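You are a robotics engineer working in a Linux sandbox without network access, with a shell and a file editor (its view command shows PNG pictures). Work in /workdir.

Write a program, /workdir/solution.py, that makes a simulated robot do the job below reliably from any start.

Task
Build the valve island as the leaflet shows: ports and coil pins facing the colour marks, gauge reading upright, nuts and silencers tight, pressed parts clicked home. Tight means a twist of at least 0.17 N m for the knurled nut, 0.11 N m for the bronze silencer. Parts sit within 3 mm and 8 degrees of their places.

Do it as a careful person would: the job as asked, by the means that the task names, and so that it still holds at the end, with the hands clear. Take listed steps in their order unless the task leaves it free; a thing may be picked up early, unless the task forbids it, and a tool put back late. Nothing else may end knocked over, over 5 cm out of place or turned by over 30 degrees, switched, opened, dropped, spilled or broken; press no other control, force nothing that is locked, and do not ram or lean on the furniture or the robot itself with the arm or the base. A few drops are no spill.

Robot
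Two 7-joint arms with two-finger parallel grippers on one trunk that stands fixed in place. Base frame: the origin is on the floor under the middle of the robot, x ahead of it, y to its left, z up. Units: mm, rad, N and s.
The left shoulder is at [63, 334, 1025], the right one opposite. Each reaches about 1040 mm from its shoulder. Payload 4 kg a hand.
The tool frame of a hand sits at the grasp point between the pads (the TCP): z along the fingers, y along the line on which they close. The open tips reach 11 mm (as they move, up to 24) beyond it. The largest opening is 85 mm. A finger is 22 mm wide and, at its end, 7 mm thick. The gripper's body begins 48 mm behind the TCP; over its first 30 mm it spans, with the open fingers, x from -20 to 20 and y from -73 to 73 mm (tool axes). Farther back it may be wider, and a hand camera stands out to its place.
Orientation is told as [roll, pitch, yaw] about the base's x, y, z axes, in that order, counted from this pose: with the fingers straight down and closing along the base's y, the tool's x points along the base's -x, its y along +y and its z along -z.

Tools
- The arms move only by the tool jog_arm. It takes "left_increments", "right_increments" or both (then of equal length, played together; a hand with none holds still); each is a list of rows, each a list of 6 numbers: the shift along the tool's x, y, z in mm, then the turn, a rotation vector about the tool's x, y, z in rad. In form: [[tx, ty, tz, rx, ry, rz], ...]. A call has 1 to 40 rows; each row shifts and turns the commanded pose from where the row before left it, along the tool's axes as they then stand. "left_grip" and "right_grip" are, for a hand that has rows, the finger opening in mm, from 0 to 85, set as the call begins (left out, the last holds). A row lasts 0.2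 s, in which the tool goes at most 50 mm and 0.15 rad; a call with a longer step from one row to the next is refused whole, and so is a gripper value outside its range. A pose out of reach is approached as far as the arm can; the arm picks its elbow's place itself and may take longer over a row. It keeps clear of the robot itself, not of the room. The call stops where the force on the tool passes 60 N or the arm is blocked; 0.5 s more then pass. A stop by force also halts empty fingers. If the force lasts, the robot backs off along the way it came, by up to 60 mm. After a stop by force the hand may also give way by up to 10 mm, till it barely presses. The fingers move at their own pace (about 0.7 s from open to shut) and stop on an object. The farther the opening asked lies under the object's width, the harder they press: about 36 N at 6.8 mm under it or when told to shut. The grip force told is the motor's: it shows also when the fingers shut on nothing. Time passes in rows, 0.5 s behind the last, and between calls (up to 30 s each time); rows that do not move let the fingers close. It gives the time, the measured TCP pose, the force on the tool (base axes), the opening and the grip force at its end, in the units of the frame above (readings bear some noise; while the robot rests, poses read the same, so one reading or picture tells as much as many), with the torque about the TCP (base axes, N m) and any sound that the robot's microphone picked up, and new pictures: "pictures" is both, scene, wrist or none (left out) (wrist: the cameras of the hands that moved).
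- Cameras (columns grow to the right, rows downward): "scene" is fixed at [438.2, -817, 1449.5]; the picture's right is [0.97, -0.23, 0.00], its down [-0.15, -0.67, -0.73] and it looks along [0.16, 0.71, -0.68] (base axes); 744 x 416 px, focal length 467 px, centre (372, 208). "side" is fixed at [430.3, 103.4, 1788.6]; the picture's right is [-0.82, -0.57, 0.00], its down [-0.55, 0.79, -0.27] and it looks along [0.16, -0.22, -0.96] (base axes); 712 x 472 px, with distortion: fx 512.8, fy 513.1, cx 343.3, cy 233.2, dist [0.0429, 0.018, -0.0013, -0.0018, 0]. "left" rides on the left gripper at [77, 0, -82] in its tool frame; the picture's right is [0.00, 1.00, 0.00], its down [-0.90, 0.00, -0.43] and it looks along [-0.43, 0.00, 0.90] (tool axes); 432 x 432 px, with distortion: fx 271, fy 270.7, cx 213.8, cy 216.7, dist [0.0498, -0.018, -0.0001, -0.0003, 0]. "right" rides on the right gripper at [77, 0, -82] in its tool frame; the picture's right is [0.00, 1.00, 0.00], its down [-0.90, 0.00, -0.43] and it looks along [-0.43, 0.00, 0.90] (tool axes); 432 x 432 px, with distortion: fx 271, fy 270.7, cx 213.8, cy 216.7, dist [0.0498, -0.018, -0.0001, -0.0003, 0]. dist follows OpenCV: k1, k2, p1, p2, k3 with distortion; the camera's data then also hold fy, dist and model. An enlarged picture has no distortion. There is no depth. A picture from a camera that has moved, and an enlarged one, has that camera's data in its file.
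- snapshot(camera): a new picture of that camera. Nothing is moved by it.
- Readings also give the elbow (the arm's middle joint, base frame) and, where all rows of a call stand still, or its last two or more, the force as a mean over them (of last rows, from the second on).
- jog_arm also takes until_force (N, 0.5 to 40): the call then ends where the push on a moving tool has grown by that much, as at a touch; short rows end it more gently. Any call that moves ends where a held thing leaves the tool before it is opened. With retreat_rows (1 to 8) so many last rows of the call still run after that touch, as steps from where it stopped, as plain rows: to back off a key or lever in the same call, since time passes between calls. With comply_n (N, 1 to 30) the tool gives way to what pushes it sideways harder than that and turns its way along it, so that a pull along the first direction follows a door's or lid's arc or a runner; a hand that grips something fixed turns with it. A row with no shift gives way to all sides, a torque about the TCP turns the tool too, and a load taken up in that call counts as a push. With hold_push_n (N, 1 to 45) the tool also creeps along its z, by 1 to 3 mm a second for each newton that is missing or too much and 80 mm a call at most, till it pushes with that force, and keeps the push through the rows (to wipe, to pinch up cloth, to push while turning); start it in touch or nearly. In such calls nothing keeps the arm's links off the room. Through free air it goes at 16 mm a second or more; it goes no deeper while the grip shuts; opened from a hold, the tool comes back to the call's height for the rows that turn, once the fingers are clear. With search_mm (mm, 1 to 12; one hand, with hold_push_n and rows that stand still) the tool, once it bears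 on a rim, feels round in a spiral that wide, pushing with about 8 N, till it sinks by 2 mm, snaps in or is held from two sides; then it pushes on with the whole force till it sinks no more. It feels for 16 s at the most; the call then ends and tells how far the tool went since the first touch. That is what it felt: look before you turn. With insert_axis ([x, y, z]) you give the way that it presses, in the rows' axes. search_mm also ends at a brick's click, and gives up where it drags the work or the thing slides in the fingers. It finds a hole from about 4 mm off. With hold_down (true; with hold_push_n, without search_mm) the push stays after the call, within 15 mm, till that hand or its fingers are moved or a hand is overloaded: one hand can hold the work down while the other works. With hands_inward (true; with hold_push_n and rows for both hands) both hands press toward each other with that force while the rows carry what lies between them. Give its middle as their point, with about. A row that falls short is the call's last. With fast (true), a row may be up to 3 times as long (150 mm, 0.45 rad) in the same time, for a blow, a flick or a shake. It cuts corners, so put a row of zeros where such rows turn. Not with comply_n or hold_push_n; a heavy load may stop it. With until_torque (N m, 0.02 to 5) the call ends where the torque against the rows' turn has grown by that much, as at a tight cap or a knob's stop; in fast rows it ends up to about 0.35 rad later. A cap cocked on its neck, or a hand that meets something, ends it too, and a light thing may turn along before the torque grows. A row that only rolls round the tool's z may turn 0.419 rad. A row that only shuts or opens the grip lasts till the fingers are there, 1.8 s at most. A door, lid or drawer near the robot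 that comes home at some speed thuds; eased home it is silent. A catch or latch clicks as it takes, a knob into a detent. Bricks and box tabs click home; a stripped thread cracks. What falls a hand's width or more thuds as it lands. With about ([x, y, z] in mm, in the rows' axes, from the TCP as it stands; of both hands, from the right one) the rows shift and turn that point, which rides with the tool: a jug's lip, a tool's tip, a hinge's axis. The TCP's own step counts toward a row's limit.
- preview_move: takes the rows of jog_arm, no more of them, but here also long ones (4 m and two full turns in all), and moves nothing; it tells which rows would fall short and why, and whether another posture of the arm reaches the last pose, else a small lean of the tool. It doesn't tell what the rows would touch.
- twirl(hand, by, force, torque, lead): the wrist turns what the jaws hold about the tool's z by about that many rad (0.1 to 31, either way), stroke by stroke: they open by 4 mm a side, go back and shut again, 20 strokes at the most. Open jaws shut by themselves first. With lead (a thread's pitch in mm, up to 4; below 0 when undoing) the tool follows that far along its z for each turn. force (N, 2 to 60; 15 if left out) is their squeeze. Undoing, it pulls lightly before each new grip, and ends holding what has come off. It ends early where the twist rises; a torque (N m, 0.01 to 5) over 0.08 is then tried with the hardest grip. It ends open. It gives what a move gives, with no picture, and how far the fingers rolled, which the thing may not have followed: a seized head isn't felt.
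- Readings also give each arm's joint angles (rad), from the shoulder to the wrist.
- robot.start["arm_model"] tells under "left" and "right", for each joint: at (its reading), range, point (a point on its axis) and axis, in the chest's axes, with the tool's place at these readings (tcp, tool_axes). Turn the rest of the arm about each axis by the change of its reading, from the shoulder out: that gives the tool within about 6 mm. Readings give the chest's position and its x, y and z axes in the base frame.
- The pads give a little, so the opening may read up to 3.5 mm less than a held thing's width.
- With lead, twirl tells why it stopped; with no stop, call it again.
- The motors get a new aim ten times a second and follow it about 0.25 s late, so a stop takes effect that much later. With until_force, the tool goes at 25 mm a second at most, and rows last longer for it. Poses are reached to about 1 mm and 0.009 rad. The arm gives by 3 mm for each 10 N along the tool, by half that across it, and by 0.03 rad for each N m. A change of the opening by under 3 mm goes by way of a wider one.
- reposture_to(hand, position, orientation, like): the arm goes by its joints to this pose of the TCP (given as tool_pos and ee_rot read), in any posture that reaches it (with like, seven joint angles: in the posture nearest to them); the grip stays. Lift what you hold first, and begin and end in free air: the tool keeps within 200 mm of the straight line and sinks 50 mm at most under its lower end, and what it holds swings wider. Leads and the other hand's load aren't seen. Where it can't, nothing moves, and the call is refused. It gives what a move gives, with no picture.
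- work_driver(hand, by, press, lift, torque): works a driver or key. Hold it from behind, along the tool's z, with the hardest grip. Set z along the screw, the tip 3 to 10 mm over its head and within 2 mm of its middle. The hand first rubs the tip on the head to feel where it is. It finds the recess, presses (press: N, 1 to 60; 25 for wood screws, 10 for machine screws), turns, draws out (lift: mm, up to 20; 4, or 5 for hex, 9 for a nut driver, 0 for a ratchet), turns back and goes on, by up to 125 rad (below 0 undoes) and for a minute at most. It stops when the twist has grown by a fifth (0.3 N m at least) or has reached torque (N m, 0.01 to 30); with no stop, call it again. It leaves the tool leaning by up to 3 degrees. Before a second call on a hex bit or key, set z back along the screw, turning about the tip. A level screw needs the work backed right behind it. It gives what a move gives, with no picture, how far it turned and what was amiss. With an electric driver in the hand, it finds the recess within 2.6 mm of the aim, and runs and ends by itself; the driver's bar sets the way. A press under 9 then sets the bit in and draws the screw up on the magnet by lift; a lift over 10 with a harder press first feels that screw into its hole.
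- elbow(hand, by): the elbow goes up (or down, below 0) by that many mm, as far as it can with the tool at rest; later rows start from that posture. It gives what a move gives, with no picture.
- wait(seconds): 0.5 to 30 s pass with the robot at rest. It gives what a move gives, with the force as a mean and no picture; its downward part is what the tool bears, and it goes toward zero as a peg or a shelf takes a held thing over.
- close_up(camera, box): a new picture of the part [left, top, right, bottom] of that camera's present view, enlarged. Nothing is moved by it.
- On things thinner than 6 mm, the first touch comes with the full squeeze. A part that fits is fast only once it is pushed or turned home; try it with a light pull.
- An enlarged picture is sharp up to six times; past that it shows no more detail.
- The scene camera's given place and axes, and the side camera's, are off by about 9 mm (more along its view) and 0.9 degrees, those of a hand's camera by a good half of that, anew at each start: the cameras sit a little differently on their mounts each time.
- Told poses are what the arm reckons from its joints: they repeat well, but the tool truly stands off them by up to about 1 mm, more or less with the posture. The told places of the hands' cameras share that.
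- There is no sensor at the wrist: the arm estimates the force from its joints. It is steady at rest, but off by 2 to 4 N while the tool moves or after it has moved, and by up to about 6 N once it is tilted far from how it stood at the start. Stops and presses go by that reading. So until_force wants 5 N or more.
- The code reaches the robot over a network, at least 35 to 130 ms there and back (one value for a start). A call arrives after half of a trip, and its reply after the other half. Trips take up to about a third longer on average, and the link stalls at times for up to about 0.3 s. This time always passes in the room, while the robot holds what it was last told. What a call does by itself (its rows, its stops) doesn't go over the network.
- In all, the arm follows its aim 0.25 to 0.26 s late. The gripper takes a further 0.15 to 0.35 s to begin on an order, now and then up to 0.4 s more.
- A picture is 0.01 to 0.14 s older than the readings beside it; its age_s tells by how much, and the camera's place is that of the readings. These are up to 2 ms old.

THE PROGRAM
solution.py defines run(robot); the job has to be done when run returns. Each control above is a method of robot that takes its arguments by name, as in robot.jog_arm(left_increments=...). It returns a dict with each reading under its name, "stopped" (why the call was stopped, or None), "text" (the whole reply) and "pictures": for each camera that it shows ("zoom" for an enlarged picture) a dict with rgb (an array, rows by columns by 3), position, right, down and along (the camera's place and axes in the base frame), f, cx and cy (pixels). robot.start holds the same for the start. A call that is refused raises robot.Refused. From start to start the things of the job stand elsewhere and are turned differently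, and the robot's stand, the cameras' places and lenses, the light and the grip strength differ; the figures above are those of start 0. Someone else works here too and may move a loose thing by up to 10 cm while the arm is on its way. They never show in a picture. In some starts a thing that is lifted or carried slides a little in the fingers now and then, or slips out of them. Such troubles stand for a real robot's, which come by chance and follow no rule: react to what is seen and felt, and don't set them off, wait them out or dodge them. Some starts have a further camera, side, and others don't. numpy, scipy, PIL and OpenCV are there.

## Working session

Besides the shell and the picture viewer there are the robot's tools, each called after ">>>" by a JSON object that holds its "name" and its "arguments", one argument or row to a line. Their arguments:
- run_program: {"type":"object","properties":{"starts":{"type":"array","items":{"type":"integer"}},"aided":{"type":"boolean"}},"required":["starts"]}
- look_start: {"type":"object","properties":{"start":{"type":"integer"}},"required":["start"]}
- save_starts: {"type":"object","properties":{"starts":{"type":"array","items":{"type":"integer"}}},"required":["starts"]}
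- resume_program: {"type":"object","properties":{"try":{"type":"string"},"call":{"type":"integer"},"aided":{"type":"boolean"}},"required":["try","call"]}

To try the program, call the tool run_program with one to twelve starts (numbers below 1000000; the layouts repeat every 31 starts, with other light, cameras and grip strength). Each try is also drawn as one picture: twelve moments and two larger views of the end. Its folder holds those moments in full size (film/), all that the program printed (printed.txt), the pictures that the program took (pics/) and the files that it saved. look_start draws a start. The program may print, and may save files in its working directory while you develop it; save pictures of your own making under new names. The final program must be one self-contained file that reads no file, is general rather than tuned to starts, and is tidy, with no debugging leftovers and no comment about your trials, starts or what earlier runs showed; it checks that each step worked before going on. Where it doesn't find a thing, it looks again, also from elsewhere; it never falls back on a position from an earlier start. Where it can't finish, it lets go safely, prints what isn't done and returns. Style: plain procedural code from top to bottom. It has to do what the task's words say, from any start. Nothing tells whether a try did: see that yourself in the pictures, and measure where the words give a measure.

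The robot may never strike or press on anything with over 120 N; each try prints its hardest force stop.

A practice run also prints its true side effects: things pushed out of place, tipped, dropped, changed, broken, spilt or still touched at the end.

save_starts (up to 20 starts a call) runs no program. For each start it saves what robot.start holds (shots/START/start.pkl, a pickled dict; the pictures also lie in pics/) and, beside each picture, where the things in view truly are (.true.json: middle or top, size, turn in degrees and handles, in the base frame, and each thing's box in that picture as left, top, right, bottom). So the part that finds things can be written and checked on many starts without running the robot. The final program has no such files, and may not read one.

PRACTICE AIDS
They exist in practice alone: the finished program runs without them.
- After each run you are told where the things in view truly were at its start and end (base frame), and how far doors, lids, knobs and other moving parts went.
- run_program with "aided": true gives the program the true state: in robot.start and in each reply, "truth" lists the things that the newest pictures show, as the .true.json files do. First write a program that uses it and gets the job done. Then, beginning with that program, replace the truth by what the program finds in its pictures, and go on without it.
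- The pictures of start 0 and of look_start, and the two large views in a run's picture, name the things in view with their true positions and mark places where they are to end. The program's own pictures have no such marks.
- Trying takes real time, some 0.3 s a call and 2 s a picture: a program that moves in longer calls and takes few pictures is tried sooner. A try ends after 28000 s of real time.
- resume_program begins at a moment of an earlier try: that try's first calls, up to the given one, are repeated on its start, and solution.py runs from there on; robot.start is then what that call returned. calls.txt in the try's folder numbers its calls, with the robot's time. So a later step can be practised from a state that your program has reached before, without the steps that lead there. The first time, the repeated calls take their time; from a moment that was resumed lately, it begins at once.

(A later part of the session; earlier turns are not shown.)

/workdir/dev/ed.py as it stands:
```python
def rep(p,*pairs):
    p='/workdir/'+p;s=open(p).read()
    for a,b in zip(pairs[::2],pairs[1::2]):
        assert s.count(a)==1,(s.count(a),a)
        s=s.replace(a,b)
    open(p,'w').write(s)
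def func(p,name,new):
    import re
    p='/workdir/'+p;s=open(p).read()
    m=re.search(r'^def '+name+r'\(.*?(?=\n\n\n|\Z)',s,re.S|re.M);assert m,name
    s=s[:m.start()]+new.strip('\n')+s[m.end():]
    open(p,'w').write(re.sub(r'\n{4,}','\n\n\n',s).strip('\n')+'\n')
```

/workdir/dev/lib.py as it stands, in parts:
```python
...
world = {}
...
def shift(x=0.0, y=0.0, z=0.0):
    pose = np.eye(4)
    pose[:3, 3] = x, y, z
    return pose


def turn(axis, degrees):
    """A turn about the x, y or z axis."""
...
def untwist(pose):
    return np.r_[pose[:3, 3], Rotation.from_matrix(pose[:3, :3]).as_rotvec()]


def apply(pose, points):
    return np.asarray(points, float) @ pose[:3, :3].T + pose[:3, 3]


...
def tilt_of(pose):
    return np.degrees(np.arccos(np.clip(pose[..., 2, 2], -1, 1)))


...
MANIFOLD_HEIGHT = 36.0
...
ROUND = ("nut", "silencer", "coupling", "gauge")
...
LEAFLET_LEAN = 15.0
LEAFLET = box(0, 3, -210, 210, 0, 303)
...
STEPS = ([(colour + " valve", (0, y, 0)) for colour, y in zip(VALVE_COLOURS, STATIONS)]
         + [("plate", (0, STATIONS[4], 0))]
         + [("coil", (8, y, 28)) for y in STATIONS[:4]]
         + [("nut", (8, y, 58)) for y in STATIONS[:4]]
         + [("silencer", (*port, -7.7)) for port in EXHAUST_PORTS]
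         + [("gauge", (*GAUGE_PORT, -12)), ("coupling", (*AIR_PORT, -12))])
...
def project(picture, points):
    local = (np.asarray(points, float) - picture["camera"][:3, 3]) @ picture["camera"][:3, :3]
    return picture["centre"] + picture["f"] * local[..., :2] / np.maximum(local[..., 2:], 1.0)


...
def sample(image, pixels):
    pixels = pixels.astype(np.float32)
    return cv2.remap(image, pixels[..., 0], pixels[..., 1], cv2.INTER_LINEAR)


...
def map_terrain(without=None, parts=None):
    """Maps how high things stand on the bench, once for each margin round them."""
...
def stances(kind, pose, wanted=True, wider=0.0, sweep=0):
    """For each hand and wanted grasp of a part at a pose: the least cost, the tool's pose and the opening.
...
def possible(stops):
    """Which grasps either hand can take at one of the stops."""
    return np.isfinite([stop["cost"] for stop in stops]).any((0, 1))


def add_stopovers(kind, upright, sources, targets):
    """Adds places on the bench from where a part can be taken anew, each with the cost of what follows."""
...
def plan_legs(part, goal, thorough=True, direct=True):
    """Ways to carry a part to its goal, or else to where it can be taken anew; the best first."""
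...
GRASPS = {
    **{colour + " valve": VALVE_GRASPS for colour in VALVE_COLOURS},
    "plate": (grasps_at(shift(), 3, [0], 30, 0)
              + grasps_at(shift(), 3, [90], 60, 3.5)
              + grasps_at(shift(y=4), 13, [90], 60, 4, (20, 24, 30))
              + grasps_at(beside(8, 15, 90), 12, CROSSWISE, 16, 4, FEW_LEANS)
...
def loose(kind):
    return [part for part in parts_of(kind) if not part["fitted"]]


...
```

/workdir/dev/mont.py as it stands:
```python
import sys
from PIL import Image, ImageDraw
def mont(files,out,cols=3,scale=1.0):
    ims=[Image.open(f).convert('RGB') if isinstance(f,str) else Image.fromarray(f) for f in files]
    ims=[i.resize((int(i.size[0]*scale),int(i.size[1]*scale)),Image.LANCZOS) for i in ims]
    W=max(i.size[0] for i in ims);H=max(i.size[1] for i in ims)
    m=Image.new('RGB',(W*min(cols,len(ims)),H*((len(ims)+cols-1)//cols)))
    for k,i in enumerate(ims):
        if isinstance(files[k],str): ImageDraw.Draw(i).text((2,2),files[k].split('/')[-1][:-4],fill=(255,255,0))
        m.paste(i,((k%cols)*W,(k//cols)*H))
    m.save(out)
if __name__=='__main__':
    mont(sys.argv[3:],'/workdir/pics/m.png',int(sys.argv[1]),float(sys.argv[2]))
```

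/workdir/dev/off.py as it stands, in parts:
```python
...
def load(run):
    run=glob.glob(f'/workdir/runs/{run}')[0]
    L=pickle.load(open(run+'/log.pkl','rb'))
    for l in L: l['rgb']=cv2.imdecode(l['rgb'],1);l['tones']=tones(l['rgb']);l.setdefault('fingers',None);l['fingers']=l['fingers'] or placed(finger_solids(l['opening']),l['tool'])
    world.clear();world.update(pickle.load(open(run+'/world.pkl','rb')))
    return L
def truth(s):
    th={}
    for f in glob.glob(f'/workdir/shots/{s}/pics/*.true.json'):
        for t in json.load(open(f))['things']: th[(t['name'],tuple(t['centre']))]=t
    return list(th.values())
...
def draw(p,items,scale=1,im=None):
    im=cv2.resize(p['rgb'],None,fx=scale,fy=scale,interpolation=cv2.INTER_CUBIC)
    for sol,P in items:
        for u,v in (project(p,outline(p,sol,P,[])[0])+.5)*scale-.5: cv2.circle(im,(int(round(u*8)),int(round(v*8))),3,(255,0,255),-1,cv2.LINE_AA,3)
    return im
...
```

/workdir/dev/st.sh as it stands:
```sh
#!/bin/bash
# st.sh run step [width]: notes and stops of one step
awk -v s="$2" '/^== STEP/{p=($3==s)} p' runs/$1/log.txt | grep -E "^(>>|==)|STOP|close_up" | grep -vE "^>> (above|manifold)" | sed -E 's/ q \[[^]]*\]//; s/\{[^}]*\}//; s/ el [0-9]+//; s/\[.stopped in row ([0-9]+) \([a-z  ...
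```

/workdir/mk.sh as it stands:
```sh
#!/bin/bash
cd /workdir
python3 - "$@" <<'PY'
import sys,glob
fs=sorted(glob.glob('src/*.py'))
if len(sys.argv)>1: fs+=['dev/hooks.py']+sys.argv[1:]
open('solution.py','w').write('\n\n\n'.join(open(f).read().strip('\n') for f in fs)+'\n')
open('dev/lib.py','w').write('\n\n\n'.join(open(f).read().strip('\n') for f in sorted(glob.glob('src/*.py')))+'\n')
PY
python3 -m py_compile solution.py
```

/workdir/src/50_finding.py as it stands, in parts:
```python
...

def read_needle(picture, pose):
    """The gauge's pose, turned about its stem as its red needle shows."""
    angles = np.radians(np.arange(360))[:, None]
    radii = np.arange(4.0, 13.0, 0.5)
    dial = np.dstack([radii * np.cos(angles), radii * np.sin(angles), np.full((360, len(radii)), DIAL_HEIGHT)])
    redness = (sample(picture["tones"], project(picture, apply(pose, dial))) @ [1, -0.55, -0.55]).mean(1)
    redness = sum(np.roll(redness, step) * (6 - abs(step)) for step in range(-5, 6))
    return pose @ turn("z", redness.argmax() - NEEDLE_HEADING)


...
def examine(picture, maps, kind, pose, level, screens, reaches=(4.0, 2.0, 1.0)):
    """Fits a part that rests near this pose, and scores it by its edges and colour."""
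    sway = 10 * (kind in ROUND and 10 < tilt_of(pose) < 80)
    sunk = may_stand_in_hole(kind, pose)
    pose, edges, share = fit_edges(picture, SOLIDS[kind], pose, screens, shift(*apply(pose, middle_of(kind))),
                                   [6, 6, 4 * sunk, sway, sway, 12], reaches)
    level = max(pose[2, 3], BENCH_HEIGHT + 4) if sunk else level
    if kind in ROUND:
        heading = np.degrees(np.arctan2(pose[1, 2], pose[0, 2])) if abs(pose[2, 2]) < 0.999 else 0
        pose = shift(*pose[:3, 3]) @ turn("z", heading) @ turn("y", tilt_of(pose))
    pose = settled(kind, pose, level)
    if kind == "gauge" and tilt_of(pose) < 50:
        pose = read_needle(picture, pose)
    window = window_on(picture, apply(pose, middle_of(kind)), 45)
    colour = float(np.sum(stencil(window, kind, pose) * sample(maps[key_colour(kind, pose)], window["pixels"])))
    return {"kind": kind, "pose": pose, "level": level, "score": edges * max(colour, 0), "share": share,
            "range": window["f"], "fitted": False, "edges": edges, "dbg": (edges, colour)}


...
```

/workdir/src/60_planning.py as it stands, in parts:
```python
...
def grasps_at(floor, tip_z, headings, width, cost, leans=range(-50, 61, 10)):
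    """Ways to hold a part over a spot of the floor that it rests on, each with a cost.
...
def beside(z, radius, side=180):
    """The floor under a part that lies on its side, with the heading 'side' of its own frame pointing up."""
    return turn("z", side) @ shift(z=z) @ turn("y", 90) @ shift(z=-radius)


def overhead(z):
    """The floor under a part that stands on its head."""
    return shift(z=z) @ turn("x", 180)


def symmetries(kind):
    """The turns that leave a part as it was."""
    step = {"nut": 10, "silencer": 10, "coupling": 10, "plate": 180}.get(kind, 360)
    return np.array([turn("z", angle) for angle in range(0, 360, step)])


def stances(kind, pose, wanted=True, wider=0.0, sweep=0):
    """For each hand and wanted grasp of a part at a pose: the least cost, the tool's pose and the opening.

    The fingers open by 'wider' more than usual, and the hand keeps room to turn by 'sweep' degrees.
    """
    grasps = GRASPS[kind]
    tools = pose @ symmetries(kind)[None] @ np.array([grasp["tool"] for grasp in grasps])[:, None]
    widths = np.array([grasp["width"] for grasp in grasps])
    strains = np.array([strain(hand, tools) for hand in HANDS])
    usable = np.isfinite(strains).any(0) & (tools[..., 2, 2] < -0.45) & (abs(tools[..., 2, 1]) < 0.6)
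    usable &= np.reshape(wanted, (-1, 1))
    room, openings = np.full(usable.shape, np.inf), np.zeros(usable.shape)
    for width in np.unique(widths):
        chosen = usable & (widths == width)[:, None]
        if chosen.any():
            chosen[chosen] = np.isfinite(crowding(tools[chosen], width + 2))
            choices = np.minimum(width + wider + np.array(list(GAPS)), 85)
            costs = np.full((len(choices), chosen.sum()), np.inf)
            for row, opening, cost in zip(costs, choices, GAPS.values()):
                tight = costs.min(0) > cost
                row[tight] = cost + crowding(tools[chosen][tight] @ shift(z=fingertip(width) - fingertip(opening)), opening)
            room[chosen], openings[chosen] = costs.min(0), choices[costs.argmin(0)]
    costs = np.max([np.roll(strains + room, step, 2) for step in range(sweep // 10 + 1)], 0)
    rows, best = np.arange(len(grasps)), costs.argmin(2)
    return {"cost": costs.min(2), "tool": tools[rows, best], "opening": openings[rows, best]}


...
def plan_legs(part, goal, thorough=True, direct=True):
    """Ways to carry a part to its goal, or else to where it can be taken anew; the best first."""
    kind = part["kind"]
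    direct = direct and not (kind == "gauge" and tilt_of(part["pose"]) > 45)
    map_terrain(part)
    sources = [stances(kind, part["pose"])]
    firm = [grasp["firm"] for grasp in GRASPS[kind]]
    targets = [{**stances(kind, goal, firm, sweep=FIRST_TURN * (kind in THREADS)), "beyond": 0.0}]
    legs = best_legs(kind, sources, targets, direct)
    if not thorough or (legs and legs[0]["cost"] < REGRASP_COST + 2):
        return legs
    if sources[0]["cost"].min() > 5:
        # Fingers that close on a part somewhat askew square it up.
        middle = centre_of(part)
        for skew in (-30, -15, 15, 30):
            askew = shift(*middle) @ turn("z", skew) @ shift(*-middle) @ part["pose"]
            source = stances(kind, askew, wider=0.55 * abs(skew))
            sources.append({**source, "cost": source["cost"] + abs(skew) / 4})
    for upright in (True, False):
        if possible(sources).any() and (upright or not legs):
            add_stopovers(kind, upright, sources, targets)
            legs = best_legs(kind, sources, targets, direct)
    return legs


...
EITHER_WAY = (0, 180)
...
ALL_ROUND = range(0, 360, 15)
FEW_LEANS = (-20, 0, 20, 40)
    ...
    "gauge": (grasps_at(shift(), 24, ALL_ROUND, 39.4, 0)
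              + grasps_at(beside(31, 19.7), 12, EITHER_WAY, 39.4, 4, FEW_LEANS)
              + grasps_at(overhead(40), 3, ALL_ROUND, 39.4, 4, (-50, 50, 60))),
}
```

View /workdir/pics/m.png

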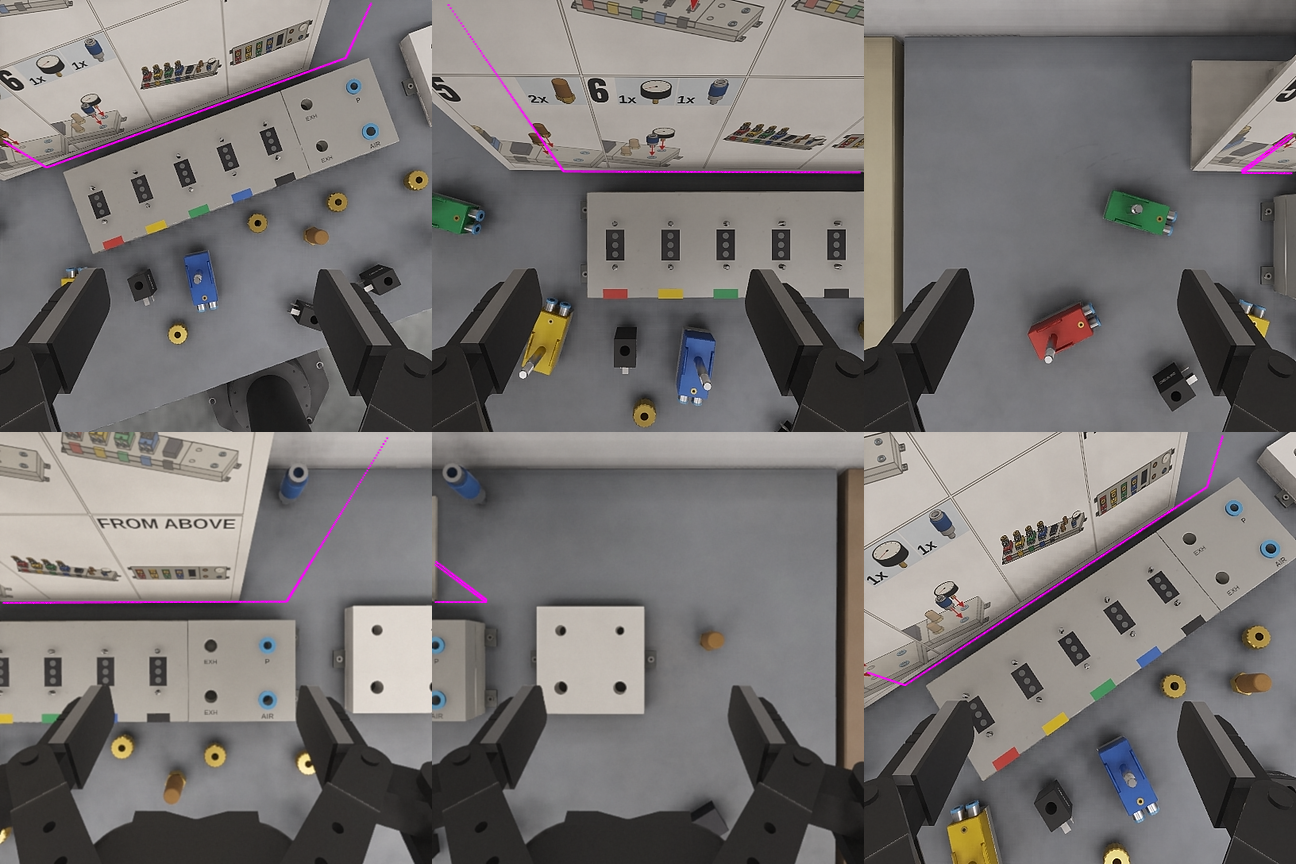

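```bash
cd /workdir && cat > /tmp/e.py <<'E'
import sys;sys.path.insert(0,'/workdir/dev')
from ed import *
func('src/50_finding.py','find_leaflet','''
def find_leaflet(pictures):
    """The leaflet's pose: where its white margin stands out most from what is round it."""
    along = np.linspace(-200, 200, 21)
    rim = [[0, y, 1] for y in along] + [[0, 210 * side, z] for side in (-1, 1) for z in range(8, 70, 6)]
    inward = np.array([[0, 0, 4.0]] * len(along) + [[0, -2.5 * np.sign(y), 0] for _, y, _ in rim[len(along):]])
    best = world["bench"] @ shift(100, -52, -MANIFOLD_HEIGHT)
    for spans, step in (((51, 0, 75), 3), ((3, 160, 3), 3), ((6, 6, 12), 3), ((3, 3, 3), 1)):
        xs, ys, angles = (np.arange(-span, span + 1, step) for span in spans)
        poses = np.array([best @ shift(x, y) @ turn("z", angle / 5) for x in xs for y in ys for angle in angles])
        sheets = poses @ turn("y", LEAFLET_LEAN)
        borders = [np.array([apply(sheet, rim + side * inward) for sheet in sheets]) for side in (1, -1)]
        contrast = np.zeros(len(poses))
        for picture in pictures:
            inside, outside = (sample(picture["tones"].mean(2), project(picture, border)) for border in borders)
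            contrast += np.sum(np.clip(inside - outside, -1, 3) * (inside * outside > 10), 1)
        best = poses[contrast.argmax()]
    return best @ turn("y", LEAFLET_LEAN)
''')
E
python3 /tmp/e.py && ./mk.sh dev/none.py && cat > /tmp/p.py <<'E'
import sys;sys.path.insert(0,'/workdir/dev')
from off import *
import os
ims=[]
for run in ['012_start1','013_start5','013_start8','013_start9']+sorted(map(os.path.basename,glob.glob('/workdir/runs/014*'))):
    L=load(run);S=[l for l in L if l['tag']=='survey_views'][:8];o=world['leaflet'];n=find_leaflet(S)
    f=lambda P:(untwist(inv(world['bench'])@P@turn('y',-15))[[0,1,5]]*[1,1,57.3]).round(1)
    print(run,f(o),f(n))
    if run[9:] in('8','10','7','3'): ims+=[cv2.resize(draw(l,[([LEAFLET],n)]),(360,360),interpolation=cv2.INTER_AREA)[:200] for l in (S[0],S[3],S[4],S[7])]
mont(ims,'/workdir/pics/m.png',4)
E
python3 /tmp/p.py
```

```text
012_start1 [ 95.1 -15.6   2. ] [93.7  3.9  2. ]
013_start5 [110.  -55.9   0. ] [110. -56.   0.]
013_start8 [ 78.9 -88.4  -6. ] [ 79.1 -88.9  -6. ]
013_start9 [103.  -54.6  -0. ] [103. -54.  -0.]
014_start10 [ 82.  -87.1  -4.8] [ 82.1 -86.9  -4.8]
014_start14 [ 98.  -68.9   1.6] [119. -55.   0.]
014_start15 [ 95.  -33.8   0.4] [ 95.  -33.    0.4]
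014_start2 [104.  -54.6   0. ] [104. -54.   0.]
014_start3 [ 69.  -58.5   0. ] [ 69.1 -58.    0. ]
014_start7 [ 77.  -40.3  -0.2] [76.7 17.  -0.4]
```

View /workdir/pics/m.png

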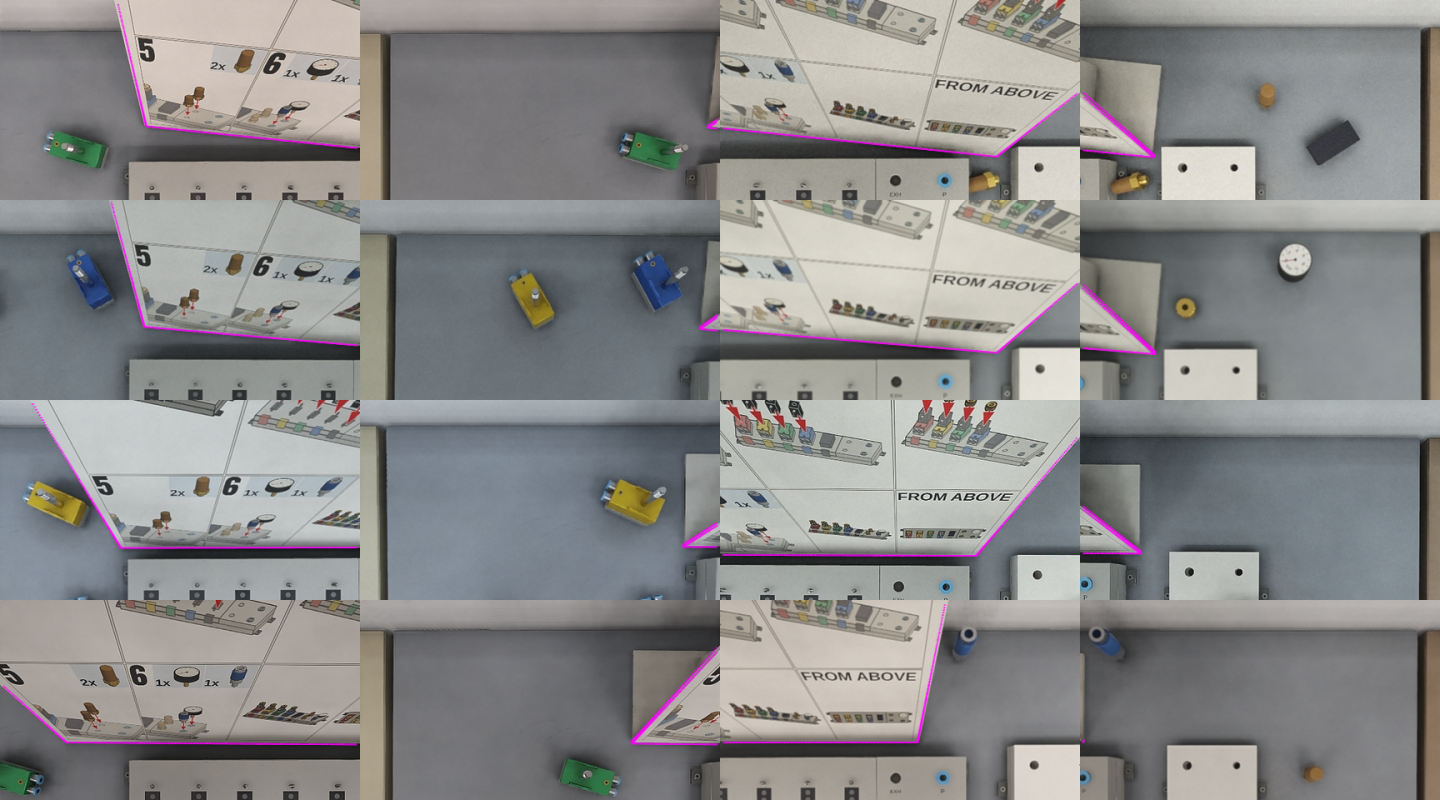

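```bash
cd /workdir && sed -i "s/('8','10','7','3')/('14','5','2','9')/" /tmp/p.py && python3 /tmp/p.py >/dev/null
```

```text
(no output)
```

View /workdir/pics/m.png

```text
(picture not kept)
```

```bash
cd /workdir && cat > /tmp/e.py <<'E'
import sys;sys.path.insert(0,'/workdir/dev')
from ed import *
rep('src/50_finding.py','''    best = world["bench"] @ shift(100, -52, -MANIFOLD_HEIGHT)
''','''    pictures = [picture for picture in pictures if apply(inv(world["bench"]), picture["camera"][:3, 3])[0] > -100]
    best = world["bench"] @ shift(100, -52, -MANIFOLD_HEIGHT)
''')
E
python3 /tmp/e.py && ./mk.sh dev/none.py && python3 /tmp/p.py; cat > /tmp/q.py <<'E'
import sys;sys.path.insert(0,'/workdir/dev')
from off import *
for run,i,kind in(('014_start7',86,'coupling'),('014_start14',90,'gauge'),):
    L=load(run);world.update(pickle.loads(L[i]['state']));world['leaflet']=find_leaflet([l for l in L if l['tag']=='survey_views'][:8])
    p=loose(kind)[0];goal=world['bench']@shift(*dict(STEPS)[kind])
    l=plan_legs(p,goal);print(len(l),l and l[0]['cost'])
map_terrain(p);sources=[stances(kind,p['pose'])];firm=[g['firm'] for g in GRASPS[kind]];targets=[{**stances(kind,goal,firm),'beyond':0.}]
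print(np.flatnonzero(possible(sources)),len(firm),sum(firm))
for up in(True,False):
    n=len(targets);add_stopovers(kind,up,sources,targets)
    print([(round(float(t['beyond']),1),int((possible([t])&possible(sources)).sum())) for t in targets[n:]])
E
python3 /tmp/q.py; grep -E "^>>" runs/014_start14/log.txt | tail -12
```

```text
012_start1 [ 95.1 -15.6   2. ] [93.7  3.9  2. ]
013_start5 [110.  -55.9   0. ] [110. -56.   0.]
013_start8 [ 78.9 -88.4  -6. ] [ 79.1 -88.9  -6. ]
013_start9 [103.  -54.6  -0. ] [103. -54.  -0.]
014_start10 [ 82.  -87.1  -4.8] [ 82.1 -86.9  -4.8]
014_start14 [ 98.  -68.9   1.6] [119. -55.   0.]
014_start15 [ 95.  -33.8   0.4] [ 95.  -33.    0.4]
014_start2 [104.  -54.6   0. ] [104. -54.   0.]
014_start3 [ 69.  -58.5   0. ] [ 69.1 -58.    0. ]
014_start7 [ 77.  -40.3  -0.2] [76.7 17.  -0.4]
33 2.070652388304973
0 []
[966 973 974 975 984] 1078 840
[(6.8, 0), (6.6, 0), (7.8, 0), (9.7, 0), (13.3, 0), (9.7, 0), (6.1, 0), (6.0, 0), (6.2, 0), (7.1, 0), (8.7, 0), (6.9, 0), (6.0, 0), (6.0, 0), (6.4, 0), (7.4, 0), (8.1, 0), (6.8, 0)]
[(18.1, 0), (15.5, 0), (15.4, 0), (11.8, 0), (9.8, 0), (9.7, 0), (inf, 0), (15.6, 0), (12.4, 0), (9.6, 0), (9.6, 0), (9.4, 0), (inf, 0), (10.8, 0), (9.4, 0), (9.3, 0), (9.6, 0), (9.3, 0)]
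>> LEG gauge right c1.1 w39 o53/53 19/40>30/40  [ 884.58 -434.16  740.  ] tilt0 score0.50
>> confirm gauge 0.02 1.0 [0.98 1.55 0.  ]
>> nudge 2.17 [ 10.05 -17.29] [ 0.5   0.   -0.87]
>> nudge 2.16 [17.35 -9.95] [ 0.34  0.   -0.94]
>> nudge 2.17 [19.3   5.23] [ 0.48 -0.13 -0.87]
>> nudge 2.34 [19.33 -5.12] [ 0.48 -0.13 -0.87]
>> nudge 2.57 [19.33 -5.12] [ 0.48 -0.13 -0.87]
>> nudge 3.01 [ 10.05 -17.29] [ 0.71  0.   -0.71]
>> nudge 3.12 [  5.23 -19.3 ] [ 0.68 -0.18 -0.71]
>> nudge 4.9 [  0.06 -20.  ] [ 0.71  0.   -0.71]
>> nudge 7.02 [ -5.12 -19.33] [ 0.68 -0.18 -0.71]
>> nudge 5.37 [  0.06 -20.  ] [ 0.71  0.   -0.71]
```

```bash
cd /workdir && cat > /tmp/r.py <<'E'
import sys;sys.path.insert(0,'/workdir/dev')
from off import *
np.set_printoptions(precision=1)
for run in('014_start14','014_start15','013_start5'):
    L=load(run);S=[l for l in L if l['tag']=='survey_views'][:8];P=world['leaflet']
    for k in(0,4):
        pts=np.array([[[0,y,z] for z in range(-14,42,2)] for y in np.linspace(-150,150,31)])
        g=sample(S[k]['tones'].mean(2),project(S[k],apply(P,pts)));g=g[g.min(1)>1];print(run,k,g.mean(0))
E
python3 /tmp/r.py
```

```text
014_start14 0 [ 9.1  9.1  9.   8.9  8.8  8.7  8.6  8.6  9.2 10.2 11.2 11.6 11.4 11.4 11.5 11.5 11.5 11.6 11.6 11.7 11.8 11.9 12.  12.  12.  12.1 12.2 12.2]
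014_start14 4 [ 9.   8.9  8.7  8.6  8.7  9.1 10.1 11.  11.5 11.7 11.7 11.7 11.7 11.7 11.8 11.8 11.8 11.8 11.9 11.9 11.9 11.9 11.9 12.  12.  12.  12.  12. ]
014_start15 0 [ 9.2  9.   8.9  8.8  8.6  8.6  8.7  9.7 11.1 11.8 11.8 11.7 11.7 11.7 11.8 11.8 11.9 11.9 12.  12.1 12.2 12.3 12.3 12.4 12.5 12.5 12.6 12.5]
014_start15 4 [ 8.9  8.8  8.6  8.5  8.4  8.5  8.9  9.6 10.3 10.8 11.  11.1 11.2 11.3 11.4 11.5 11.6 11.7 11.8 11.8 11.9 12.  12.1 12.1 12.2 12.3 12.4 12.4]
013_start5 0 [ 9.4  9.3  9.2  9.   8.8  8.8  9.2 10.1 11.4 12.4 12.8 12.8 12.6 12.5 12.5 12.5 12.5 12.5 12.6 12.7 12.7 12.7 12.8 12.8 12.9 13.  13.1 13.1]
013_start5 4 [ 9.3  9.2  9.   8.9  8.7  8.5  8.5  9.2 10.4 11.7 12.2 12.2 12.1 12.1 12.1 12.  12.  12.  12.  12.  12.  12.1 12.1 12.  12.1 12.1 12.2 11.9]
```

```bash
cd /workdir && cat > /tmp/r.py <<'E'
import sys;sys.path.insert(0,'/workdir/dev')
from off import *
import os
for run in sorted(map(os.path.basename,glob.glob('/workdir/runs/014*')))+['013_start8']:
    L=load(run);P=world['leaflet']@turn('y',-15);o=[]
    for k,p in enumerate(L):
        if p['tag'] not in('find_manifold','calibrate','survey_views','look_at') or p['f']>300: continue
        e=apply(inv(world['bench']),p['camera'][:3,3])
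        if e[0]<-40 or not -200<e[1]<120: continue
        best=(0,)
        for x in np.arange(-14,15,1.):
            for a in np.arange(-4,4.1,.25):
                Q=P@shift(x)@turn('z',a)@turn('y',15)
                g=sample(p['tones'][...,1],project(p,apply(Q,np.array([[[0,y,z] for z in(-3,5)] for y in np.linspace(-170,170,35)]))))
                c=np.sum(np.clip(g[:,1]-g[:,0],-1,3)*(g.min(1)>3))
                if c>best[0]: best=(c,x,a)
        if best[0]>35: o.append(f'{k}:{best[1]:.0f}/{best[2]:.1f}')
    print(run,' '.join(o))
E
python3 /tmp/r.py
```

```text
014_start10 0:1/-0.5 1:2/-0.5 2:2/-1.0 3:3/-0.5 6:-1/-1.0 7:-1/-0.5 11:3/0.2 12:0/0.5 13:1/0.2 16:2/0.0 17:0/0.0
014_start14 1:0/0.8 2:1/0.5 3:0/0.8 6:-1/0.0 7:2/0.8 11:-6/0.0 12:-3/0.0 13:-6/0.0 16:-6/0.2 17:-2/0.5
014_start15 0:5/0.2 1:10/0.2 2:11/-0.2 3:9/0.2 6:9/-0.2 7:0/0.0 11:-6/-1.0 12:-5/-0.5 13:-6/-0.8 16:-3/-0.8 17:0/0.0 95:0/0.0
014_start2 0:-6/-0.8 1:-8/-1.0 2:-8/-1.0 6:-11/-1.8 7:0/0.0 11:1/-0.5 12:4/0.0 13:1/0.2 16:-1/0.2 17:0/-0.2 72:0/0.0
014_start3 0:6/-0.2 1:6/-0.2 2:5/-0.2 3:7/-0.2 5:8/0.0 6:5/-0.5 7:-1/-0.5 11:-4/0.0 12:-2/1.0 13:-4/-0.2 16:-4/-0.5 17:0/-0.2
014_start7 1:3/-0.2 2:3/-0.2 3:2/-0.2 6:3/-0.2 7:0/-0.2 11:1/-0.2 12:-3/0.2 13:1/-0.2 16:1/-0.5 17:0/-0.5
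013_start8 1:3/0.2 2:3/-1.5 3:4/0.8 6:2/0.0 7:0/-0.2 11:4/0.0 12:-1/0.0 13:2/0.5 16:5/0.2 17:0/-0.2
```

```bash
cd /workdir && cat > /tmp/r.py <<'E'
import sys;sys.path.insert(0,'/workdir/dev')
from off import *
np.set_printoptions(precision=1)
L=load('014_start14');S=[l for l in L if l['tag']=='survey_views'][:8]
along = np.linspace(-200, 200, 21)
rim = [[0, y, 1] for y in along] + [[0, 210 * side, z] for side in (-1, 1) for z in range(8, 70, 6)]
inward = np.array([[0, 0, 4.0]] * len(along) + [[0, -2.5 * np.sign(y), 0] for _, y, _ in rim[len(along):]])
for P in(world['leaflet'],find_leaflet(S)):
    for k in(0,3,4,7):
        i,o=(sample(S[k]['tones'].mean(2),project(S[k],apply(P,rim+s*inward)[None]))[0] for s in(1,-1));c=np.clip(i-o,-1,3)*(i*o>10);print(k,c[:21].sum().round(),c[21:].sum().round(),end=' | ')
    print()
ims=[draw(S[k],[([LEAFLET],world['leaflet'])],2)[200:420] for k in(0,4)];mont(ims,'/workdir/pics/m.png',1)
E
python3 /tmp/r.py
```

```text
0 31.0 21.0 | 3 2.0 8.0 | 4 36.0 28.0 | 7 12.0 30.0 | 
0 3.0 32.0 | 3 1.0 1.0 | 4 1.0 1.0 | 7 0.0 32.0 | 
```

View /workdir/pics/m.png

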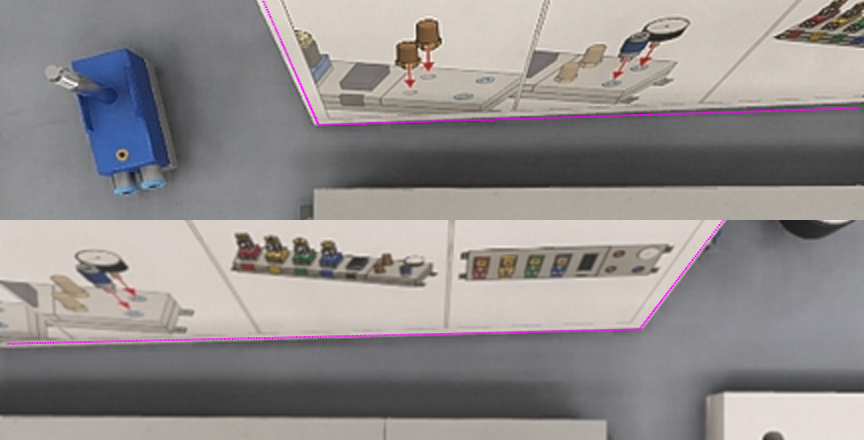

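```bash
cd /workdir && cat > /tmp/e.py <<'E'
import sys;sys.path.insert(0,'/workdir/dev')
from ed import *
func('src/50_finding.py','find_leaflet','''
def find_leaflet(pictures):
    """The leaflet's pose: where its white margin stands out most from what is round it."""
    foot = [[[0, y, z] for z in (5, -3)] for y in range(-200, 201, 20)]
    sides = [[[0, side * y, z] for y in (207.5, 212.5)] for side in (-1, 1) for z in range(8, 70, 6)]
    pictures = [picture for picture in pictures if apply(inv(world["bench"]), picture["camera"][:3, 3])[0] > -100]
    best = world["bench"] @ shift(100, -52, -MANIFOLD_HEIGHT)
    for pairs, spans, step in ((foot, (51, 0, 75), 3), (foot + sides, (3, 160, 3), 3),
                               (foot + sides, (6, 6, 12), 3), (foot + sides, (3, 3, 3), 1)):
        xs, ys, angles = (np.arange(-span, span + 1, step) for span in spans)
        poses = [best @ shift(x, y) @ turn("z", angle / 5) for x in xs for y in ys for angle in angles]
        points = np.array([apply(pose @ turn("y", LEAFLET_LEAN), pairs) for pose in poses])
        contrast = np.zeros(len(poses))
        for picture in pictures:
            inside, outside = (sample(picture["tones"].mean(2), project(picture, points[:, :, k])) for k in (0, 1))
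            contrast += np.sum(np.clip(inside - outside, -1, 3) * (inside * outside > 10), 1)
        best = poses[contrast.argmax()]
    return best @ turn("y", LEAFLET_LEAN)
''')
func('src/60_planning.py','symmetries','''
def symmetries(kind, pose):
    """The turns that leave a part looking as it did."""
    step = 10 if kind in ROUND and not shows_dial(kind, pose) else 180 if kind == "plate" else 360
    return np.array([turn("z", angle) for angle in range(0, 360, step)])
''')
rep('src/60_planning.py','symmetries(kind)[None]','symmetries(kind, pose)[None]',
'''    direct = direct and not (kind == "gauge" and tilt_of(part["pose"]) > 45)
''','''    direct = direct and (kind != "gauge" or shows_dial(kind, part["pose"]))
''','grasps_at(overhead(40), 3, ALL_ROUND, 39.4, 4, (-50, 50, 60))','grasps_at(overhead(40), 3, [0], 39.4, 4)',
'grasps_at(beside(31, 19.7), 12, EITHER_WAY, 39.4, 4, FEW_LEANS)','grasps_at(beside(31, 19.7), 12, EITHER_WAY, 39.4, 4)')
rep('src/50_finding.py','''    if kind == "gauge" and tilt_of(pose) < 50:''','''    if shows_dial(kind, pose):''','''def read_needle(''','''def shows_dial(kind, pose):
    return kind == "gauge" and tilt_of(pose) < 45


def read_needle(''')
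E
python3 /tmp/e.py && ./mk.sh dev/none.py && python3 /tmp/p.py | grep -E "14 |t7|t1 "; python3 /tmp/q.py | head -2
for a in "2 4" "2 12" "15 4" "15 8" "14 2" "14 8" "10 1" "10 3"; do set -- $a; dev/st.sh 014_start$1 $2 135 | grep -vE "^ ?#[0-9]+ [a-z]"| sed -E 's/#[0-9]+:pic/p/g'; done
```

```text
012_start1 [ 95.1 -15.6   2. ] [93.7  3.9  2. ]
014_start14 [ 98.  -68.9   1.6] [ 97.5 -69.    1.8]
014_start7 [ 77.  -40.3  -0.2] [76.7 17.  -0.4]
33 2.070652388304973
60 14.039516544816717
== STEP 4 plate call 124 t 217.2 real 391 parts 17
p37 >> LEG plate right c3.5 w30 o44/39 133/20>-0/20 [ 546.07 -326.24 740.1 ] tilt0 score0.63
p38 >> confirm plate 0.16 1.0 [-5.14 6.36 -0. ]
p39 p40 >> LEG plate right c3.1 w30 o44/39 132/20>-0/20 [ 508.13 -269.1 740.1 ] tilt0 score0.61
p41 >> confirm plate 0.82 1.0 [ 0.35 -0.01 -0. ]
p42 >> in hand plate 0.72 [ 0.19 -0.38 -0.55] [-0.05 1.34 -0.13]
>> touch [-0.36 0.58 0.39 -0. -0. -0. ]
>> press True [-0.43 0.2 -0.7 -0. -0. -0. ]
p43 >> sits plate 0.88 [0.06 0.03 0.76] [0.42 0.07 0. ]
== STEP 12 nut call 346 t 634.0 real 1051 parts 17
p72 >> LEG nut right c12.0 w24 o38/38 180/-10>-160/-10 [734.59 -85.44 740.1 ] tilt0 score0.52
p73 >> confirm nut 0.0 0.11 [0. 0. 0.]
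p74 >> in hand nut 0.79 [-1.59 -0.11 0.19] [ 0.02 2.15 -0. ]
p75 >> LEG nut left c0.1 w24 o38/38 -76/13>-20/20 [521.14 3.43 741.4 ] tilt8 score0.48
p76 >> confirm nut 0.65 1.0 [ 0.5 -0.27 -0. ]
p77 >> in hand nut 0.73 [-0.24 0.08 -0.55] [-0.01 -3.49 -0. ]
>> touch [ 0.1 0.4 8.61 0. -0. -0. ]
>> climb 23.2 24.0
>> twist 0.48
p78 >> sits nut 0.76 [-0.15 0.3 0.12] [-0.05 -0.08 -0. ]
== STEP 4 plate call 125 t 242.8 real 485 parts 17
p37 >> LEG plate right c1.9 w30 o44/44 95/20>0/20 [ 422.27 -305.38 740.1 ] tilt0 score0.53
p38 >> confirm plate 0.83 1.0 [ 0.09 0.19 -0. ]
p39 >> in hand plate 0.74 [-0.02 -0.3 -0.5 ] [ 0.01 2.9 -0. ]
>> touch [-0.31 -0.02 0.31 0. -0. 0. ]
>> press False [ 0.17 -0.22 -2.66 0. -0.01 0. ]
>> press False [ 0.27 0.06 -2.66 0. -0.01 0. ]
p40 >> in hand plate 0.87 [ 0.36 -0.14 2.26] [-0. 1.69 0.02]
p41 >> LEG plate left c3.0 w30 o44/44 0/21>0/20 [485.71 70.52 740.41] tilt1 score0.49
p42 >> confirm plate 0.08 1.0 [ 2.96 -0.93 -0. ]
p43 p44 >> LEG plate left c3.3 w30 o44/44 180/20>0/20 [429.77 56.5 740.1 ] tilt0 score0.49
p45 >> confirm plate 0.92 1.0 [-0.2 -0.11 -0. ]
p46 >> in hand plate 0.87 [ 0.28 -0.25 -0.91] [-0.02 -0.57 0.02]
>> touch [-0.06 -0.08 0.14 -0. -0. 0. ]
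p47 >> sits plate 0.9 [-0.01 -0.32 0.59] [-0.43 0.09 0.2 ]
== STEP 8 coil call 232 t 422.3 real 780 parts 17
p60 >> LEG coil left c6.4 w22 o36/36 -27/20>-90/20 STAGE [665.83 293. 740.1 ] tilt0 score0.65
p61 >> confirm coil 0.73 1.0 [ 0.47 -0.17 0. ]
p62 >> in hand coil 0.69 [-0.09 0.36 0.82] [-0.03 0.22 0.06]
p63 >> LEG coil right c0.3 w22 o36/36 90/20>0/20 [488.18 2.4 740.1 ] tilt0 score0.47
p64 >> confirm coil 0.72 1.0 [0.1 0.12 0. ]
p65 >> in hand coil 0.64 [ 0.55 -0.34 1.01] [-0.01 0.76 0.19]
>> touch [-0.47 -0.29 1.63 -0. -0. -0. ]
p66 >> sits coil 0.78 [-1.21 -0.04 1.35] [-0.15 0.57 0.37]
== STEP 2 green valve call 86 t 158.9 real 300 parts 17
p29 >> LEG green valve left c7.4 w30 o44/44 42/20>-90/20 STAGE [769.32 322.72 740. ] tilt0 score0.46
p30 >> confirm green valve 0.62 1.0 [0.67 0.4 0. ]
p31 >> in hand green valve 0.56 [-1.2 -0.72 0.26] [ 0.25 -2.59 0.21]
p32 >> LEG green valve right c0.9 w30 o44/39 89/20>0/20 [ 555.13 -128.01 740. ] tilt0 score0.46
p33 >> confirm green valve 0.61 1.0 [-0.31 0.17 0. ]
p34 >> in hand green valve 0.53 [0.83 0.31 0.26] [-0.15 0.82 -0.18]
>> touch [ 0.21 0.29 1.08 0. -0. -0. ]
p35 >> sits green valve 0.68 [-0.26 -0.19 1.46] [-0.09 0.21 -0.06]
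== STEP 8 coil call 212 t 377.2 real 659 parts 17
p56 >> LEG coil left c6.2 w22 o36/36 -11/10>-90/10 STAGE [621.44 58.81 740.1 ] tilt0 score0.69
p57 >> confirm coil 0.77 1.0 [ 0.55 -1.27 0. ]
p58 >> in hand coil 0.61 [ 0.7 -0.5 0.67] [-0.18 -0.81 -0.2 ]
p59 >> LEG coil right c0.1 w22 o36/36 90/20>0/20 [555.9 36.31 740.1 ] tilt0 score0.43
p60 >> confirm coil 0.74 1.0 [-0.21 0.48 0. ]
p61 >> in hand coil 0.68 [0.11 0.49 1.18] [-0.05 0.89 0. ]
>> touch [-0.4 -0.27 0.93 -0. 0.01 -0. ]
p62 >> sits coil 0.79 [-1.33 -0.47 1.18] [-0.1 0.49 0.25]
== STEP 1 yellow valve call 68 t 129.1 real 281 parts 17
p25 >> LEG yellow valve left c7.6 w30 o44/44 30/20>-90/20 STAGE [797.93 326.28 740. ] tilt0 score0.37
p26 >> confirm yellow valve 0.57 1.0 [0.21 0.51 0. ]
p27 >> in hand yellow valve 0.56 [-0.42 -0.11 0.08] [ 0.03 -0.82 -0.14]
p28 >> LEG yellow valve right c1.0 w30 o44/39 90/20>0/20 [501.97 99.72 740. ] tilt0 score0.40
p29 >> confirm yellow valve 0.58 1.0 [-0.5 0.45 0. ]
p30 >> in hand yellow valve 0.48 [ 0.5 -0.75 -0.52] [0.39 1.13 0.02]
>> touch [-0.21 -0.01 0.61 0. 0. 0. ]
p31 >> sits yellow valve 0.65 [-0.6 0.29 0.89] [-0. 0.22 -0.04]
== STEP 3 blue valve call 120 t 234.8 real 478 parts 17
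p36 >> LEG blue valve left c10.6 w9 o23/23 -17/30>-105/30 STAGE [822.28 165.04 740. ] tilt0 score0.45
p37 >> confirm blue valve 0.57 0.82 [ 0. -0.19 0. ]
p38 >> in hand blue valve 0.63 [-0.22 -0.17 0.55] [ 0.16 -0.14 0.16]
p39 >> LEG blue valve right c1.2 w30 o44/39 120/20>0/20 [543.89 -64.06 740. ] tilt0 score0.44
p40 >> confirm blue valve 0.6 1.0 [-0.11 0.36 0. ]
p41 >> in hand blue valve 0.47 [-0.96 -0.63 -1.01] [ 0.16 1.41 -0.15]
>> touch [-0.34 -0.19 0.44 0. 0.01 -0. ]
p42 >> sits blue valve 0.65 [-0.81 -0.09 1.23] [-0.06 0.16 -0.14]
```

```bash
cd /workdir && for r in runs/01[2-4]*; do echo -n "$r: "; awk '/^== STEP/{p=($3==4)} p' $r/log.txt | grep -oE "LEG plate [a-z]+ c[0-9.]+ w[0-9]+ o[0-9/]+ [-0-9/>]+|heard[^']*|press (True|False)" | sed -E 's/LEG plate [a-z]+ c[0-9.]+ //; s/o[0-9/]+ //' | tr '\n' ' '; echo; done; ls runs/014_start7; awk '/^== STEP/{p=($3==4)} p' runs/014_start15/log.txt | grep -E "feel_way|ease" | sed -E 's/ q \[[^]]*\]//; s/\{[^}]*\}//' | cut -c1-200 | head -8
python3 - <<'E'
import sys;sys.path.insert(0,'/workdir/dev')
from off import *
print({s:[t['yaw'] for t in truth(s) if 'plate' in t['name']] for s in (1,2,3,5,7,8,9,10,14,15)})
E
```

```text
runs/012_start1: w30 -60/20>-0/20 heard: snap 
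runs/012_start3: 
runs/012_start9: w60 72/10>90/10 heard: snap press True 
runs/013_start15: w60 5/10>90/10 press False press False w30 0/20>0/20 heard: snap press True 
runs/013_start2: w60 43/20>90/20 heard: snap press True 
runs/013_start3: w60 39/20>90/20 heard: snap 
runs/013_start5: w30 93/20>0/20 heard: snap press True 
runs/013_start8: w30 -58/20>-0/20 heard: snap press True 
runs/013_start9: w60 72/10>90/10 press False press False w30 -0/20>-0/20 heard: snap 
runs/014_start10: w30 26/20>0/20 heard: snap 
runs/014_start14: w30 32/20>0/20 heard: snap 
runs/014_start15: w30 95/20>0/20 press False press False w30 0/21>0/20 w30 180/20>0/20 heard: snap 
runs/014_start2: w30 133/20>-0/20 w30 132/20>-0/20 heard: snap press True 
runs/014_start3: w30 129/20>-0/20 heard: snap 
runs/014_start7: w30 -58/20>0/20 heard: snap 
calls.txt
film
film.png
log.pkl
log.txt
pics
printed.txt
snap.pkl
solution.py
world.pkl
  #133 fetch/pick_up/feel_way  t 257.2 [422.7, -314.3, 767.9] 95/20 F [-0.8, 1.1, -0.2] M 0.14 w 44.5 0.0 el 1116  
  #138 fit_load/lead_in/feel_way  t 266.9 [608.3, -33.9, 805.2] 0/23 F [-2.7, -0.5, 3.8] M 0.03 w 30.0 24.0 el 1252  
  #139 fit_load/press_home/feel_way  t 269.3 [608.4, -34.1, 802.1] 0/24 F [-2.4, 0.2, -0.8] M 0.03 w 30.0 24.7 el 1250 STOP ["stopped in row 9 (right hand): the force on the tool changed by as much as
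  #140 fit_load/press_home/feel_way  t 271.1 [608.5, -33.8, 802.1] -0/24 F [-1.9, 0.7, -0.7] M -0.11 w 30.0 23.5 el 1251 STOP ["stopped in row 6 (right hand): the force on the tool changed by as much 
  #141 fit_load/press_home/feel_way  t 273.1 [609.3, -34.3, 809.4] -0/24 F [-0.4, 1.4, -2.1] M -0.15 w 30.0 23.7 el 1255  
  #142 fit_load/press_home/feel_way  t 274.8 [608.9, -33.8, 824.7] -0/24 F [-0.4, 0.8, -1.9] M -0.05 w 30.0 23.7 el 1264  
  #146 clear_hand/put_down/feel_way  t 280.7 [475.5, 71.0, 766.5] -0/25 F [-0.9, 0.9, 3.9] M 0.0 w 30.0 24.0 el 1246  
  #147 clear_hand/put_down/ease_off  t 281.6 [475.5, 71.0, 766.5] -0/25 F [-0.1, 1.7, 2.7] M -0.02 w 30.0 23.8 el 1246  
{1: [-150.0], 2: [43.0], 3: [39.0], 5: [3.0], 7: [32.0], 8: [-148.0], 9: [-108.0], 10: [-64.0], 14: [-58.0], 15: [-175.0]}
```

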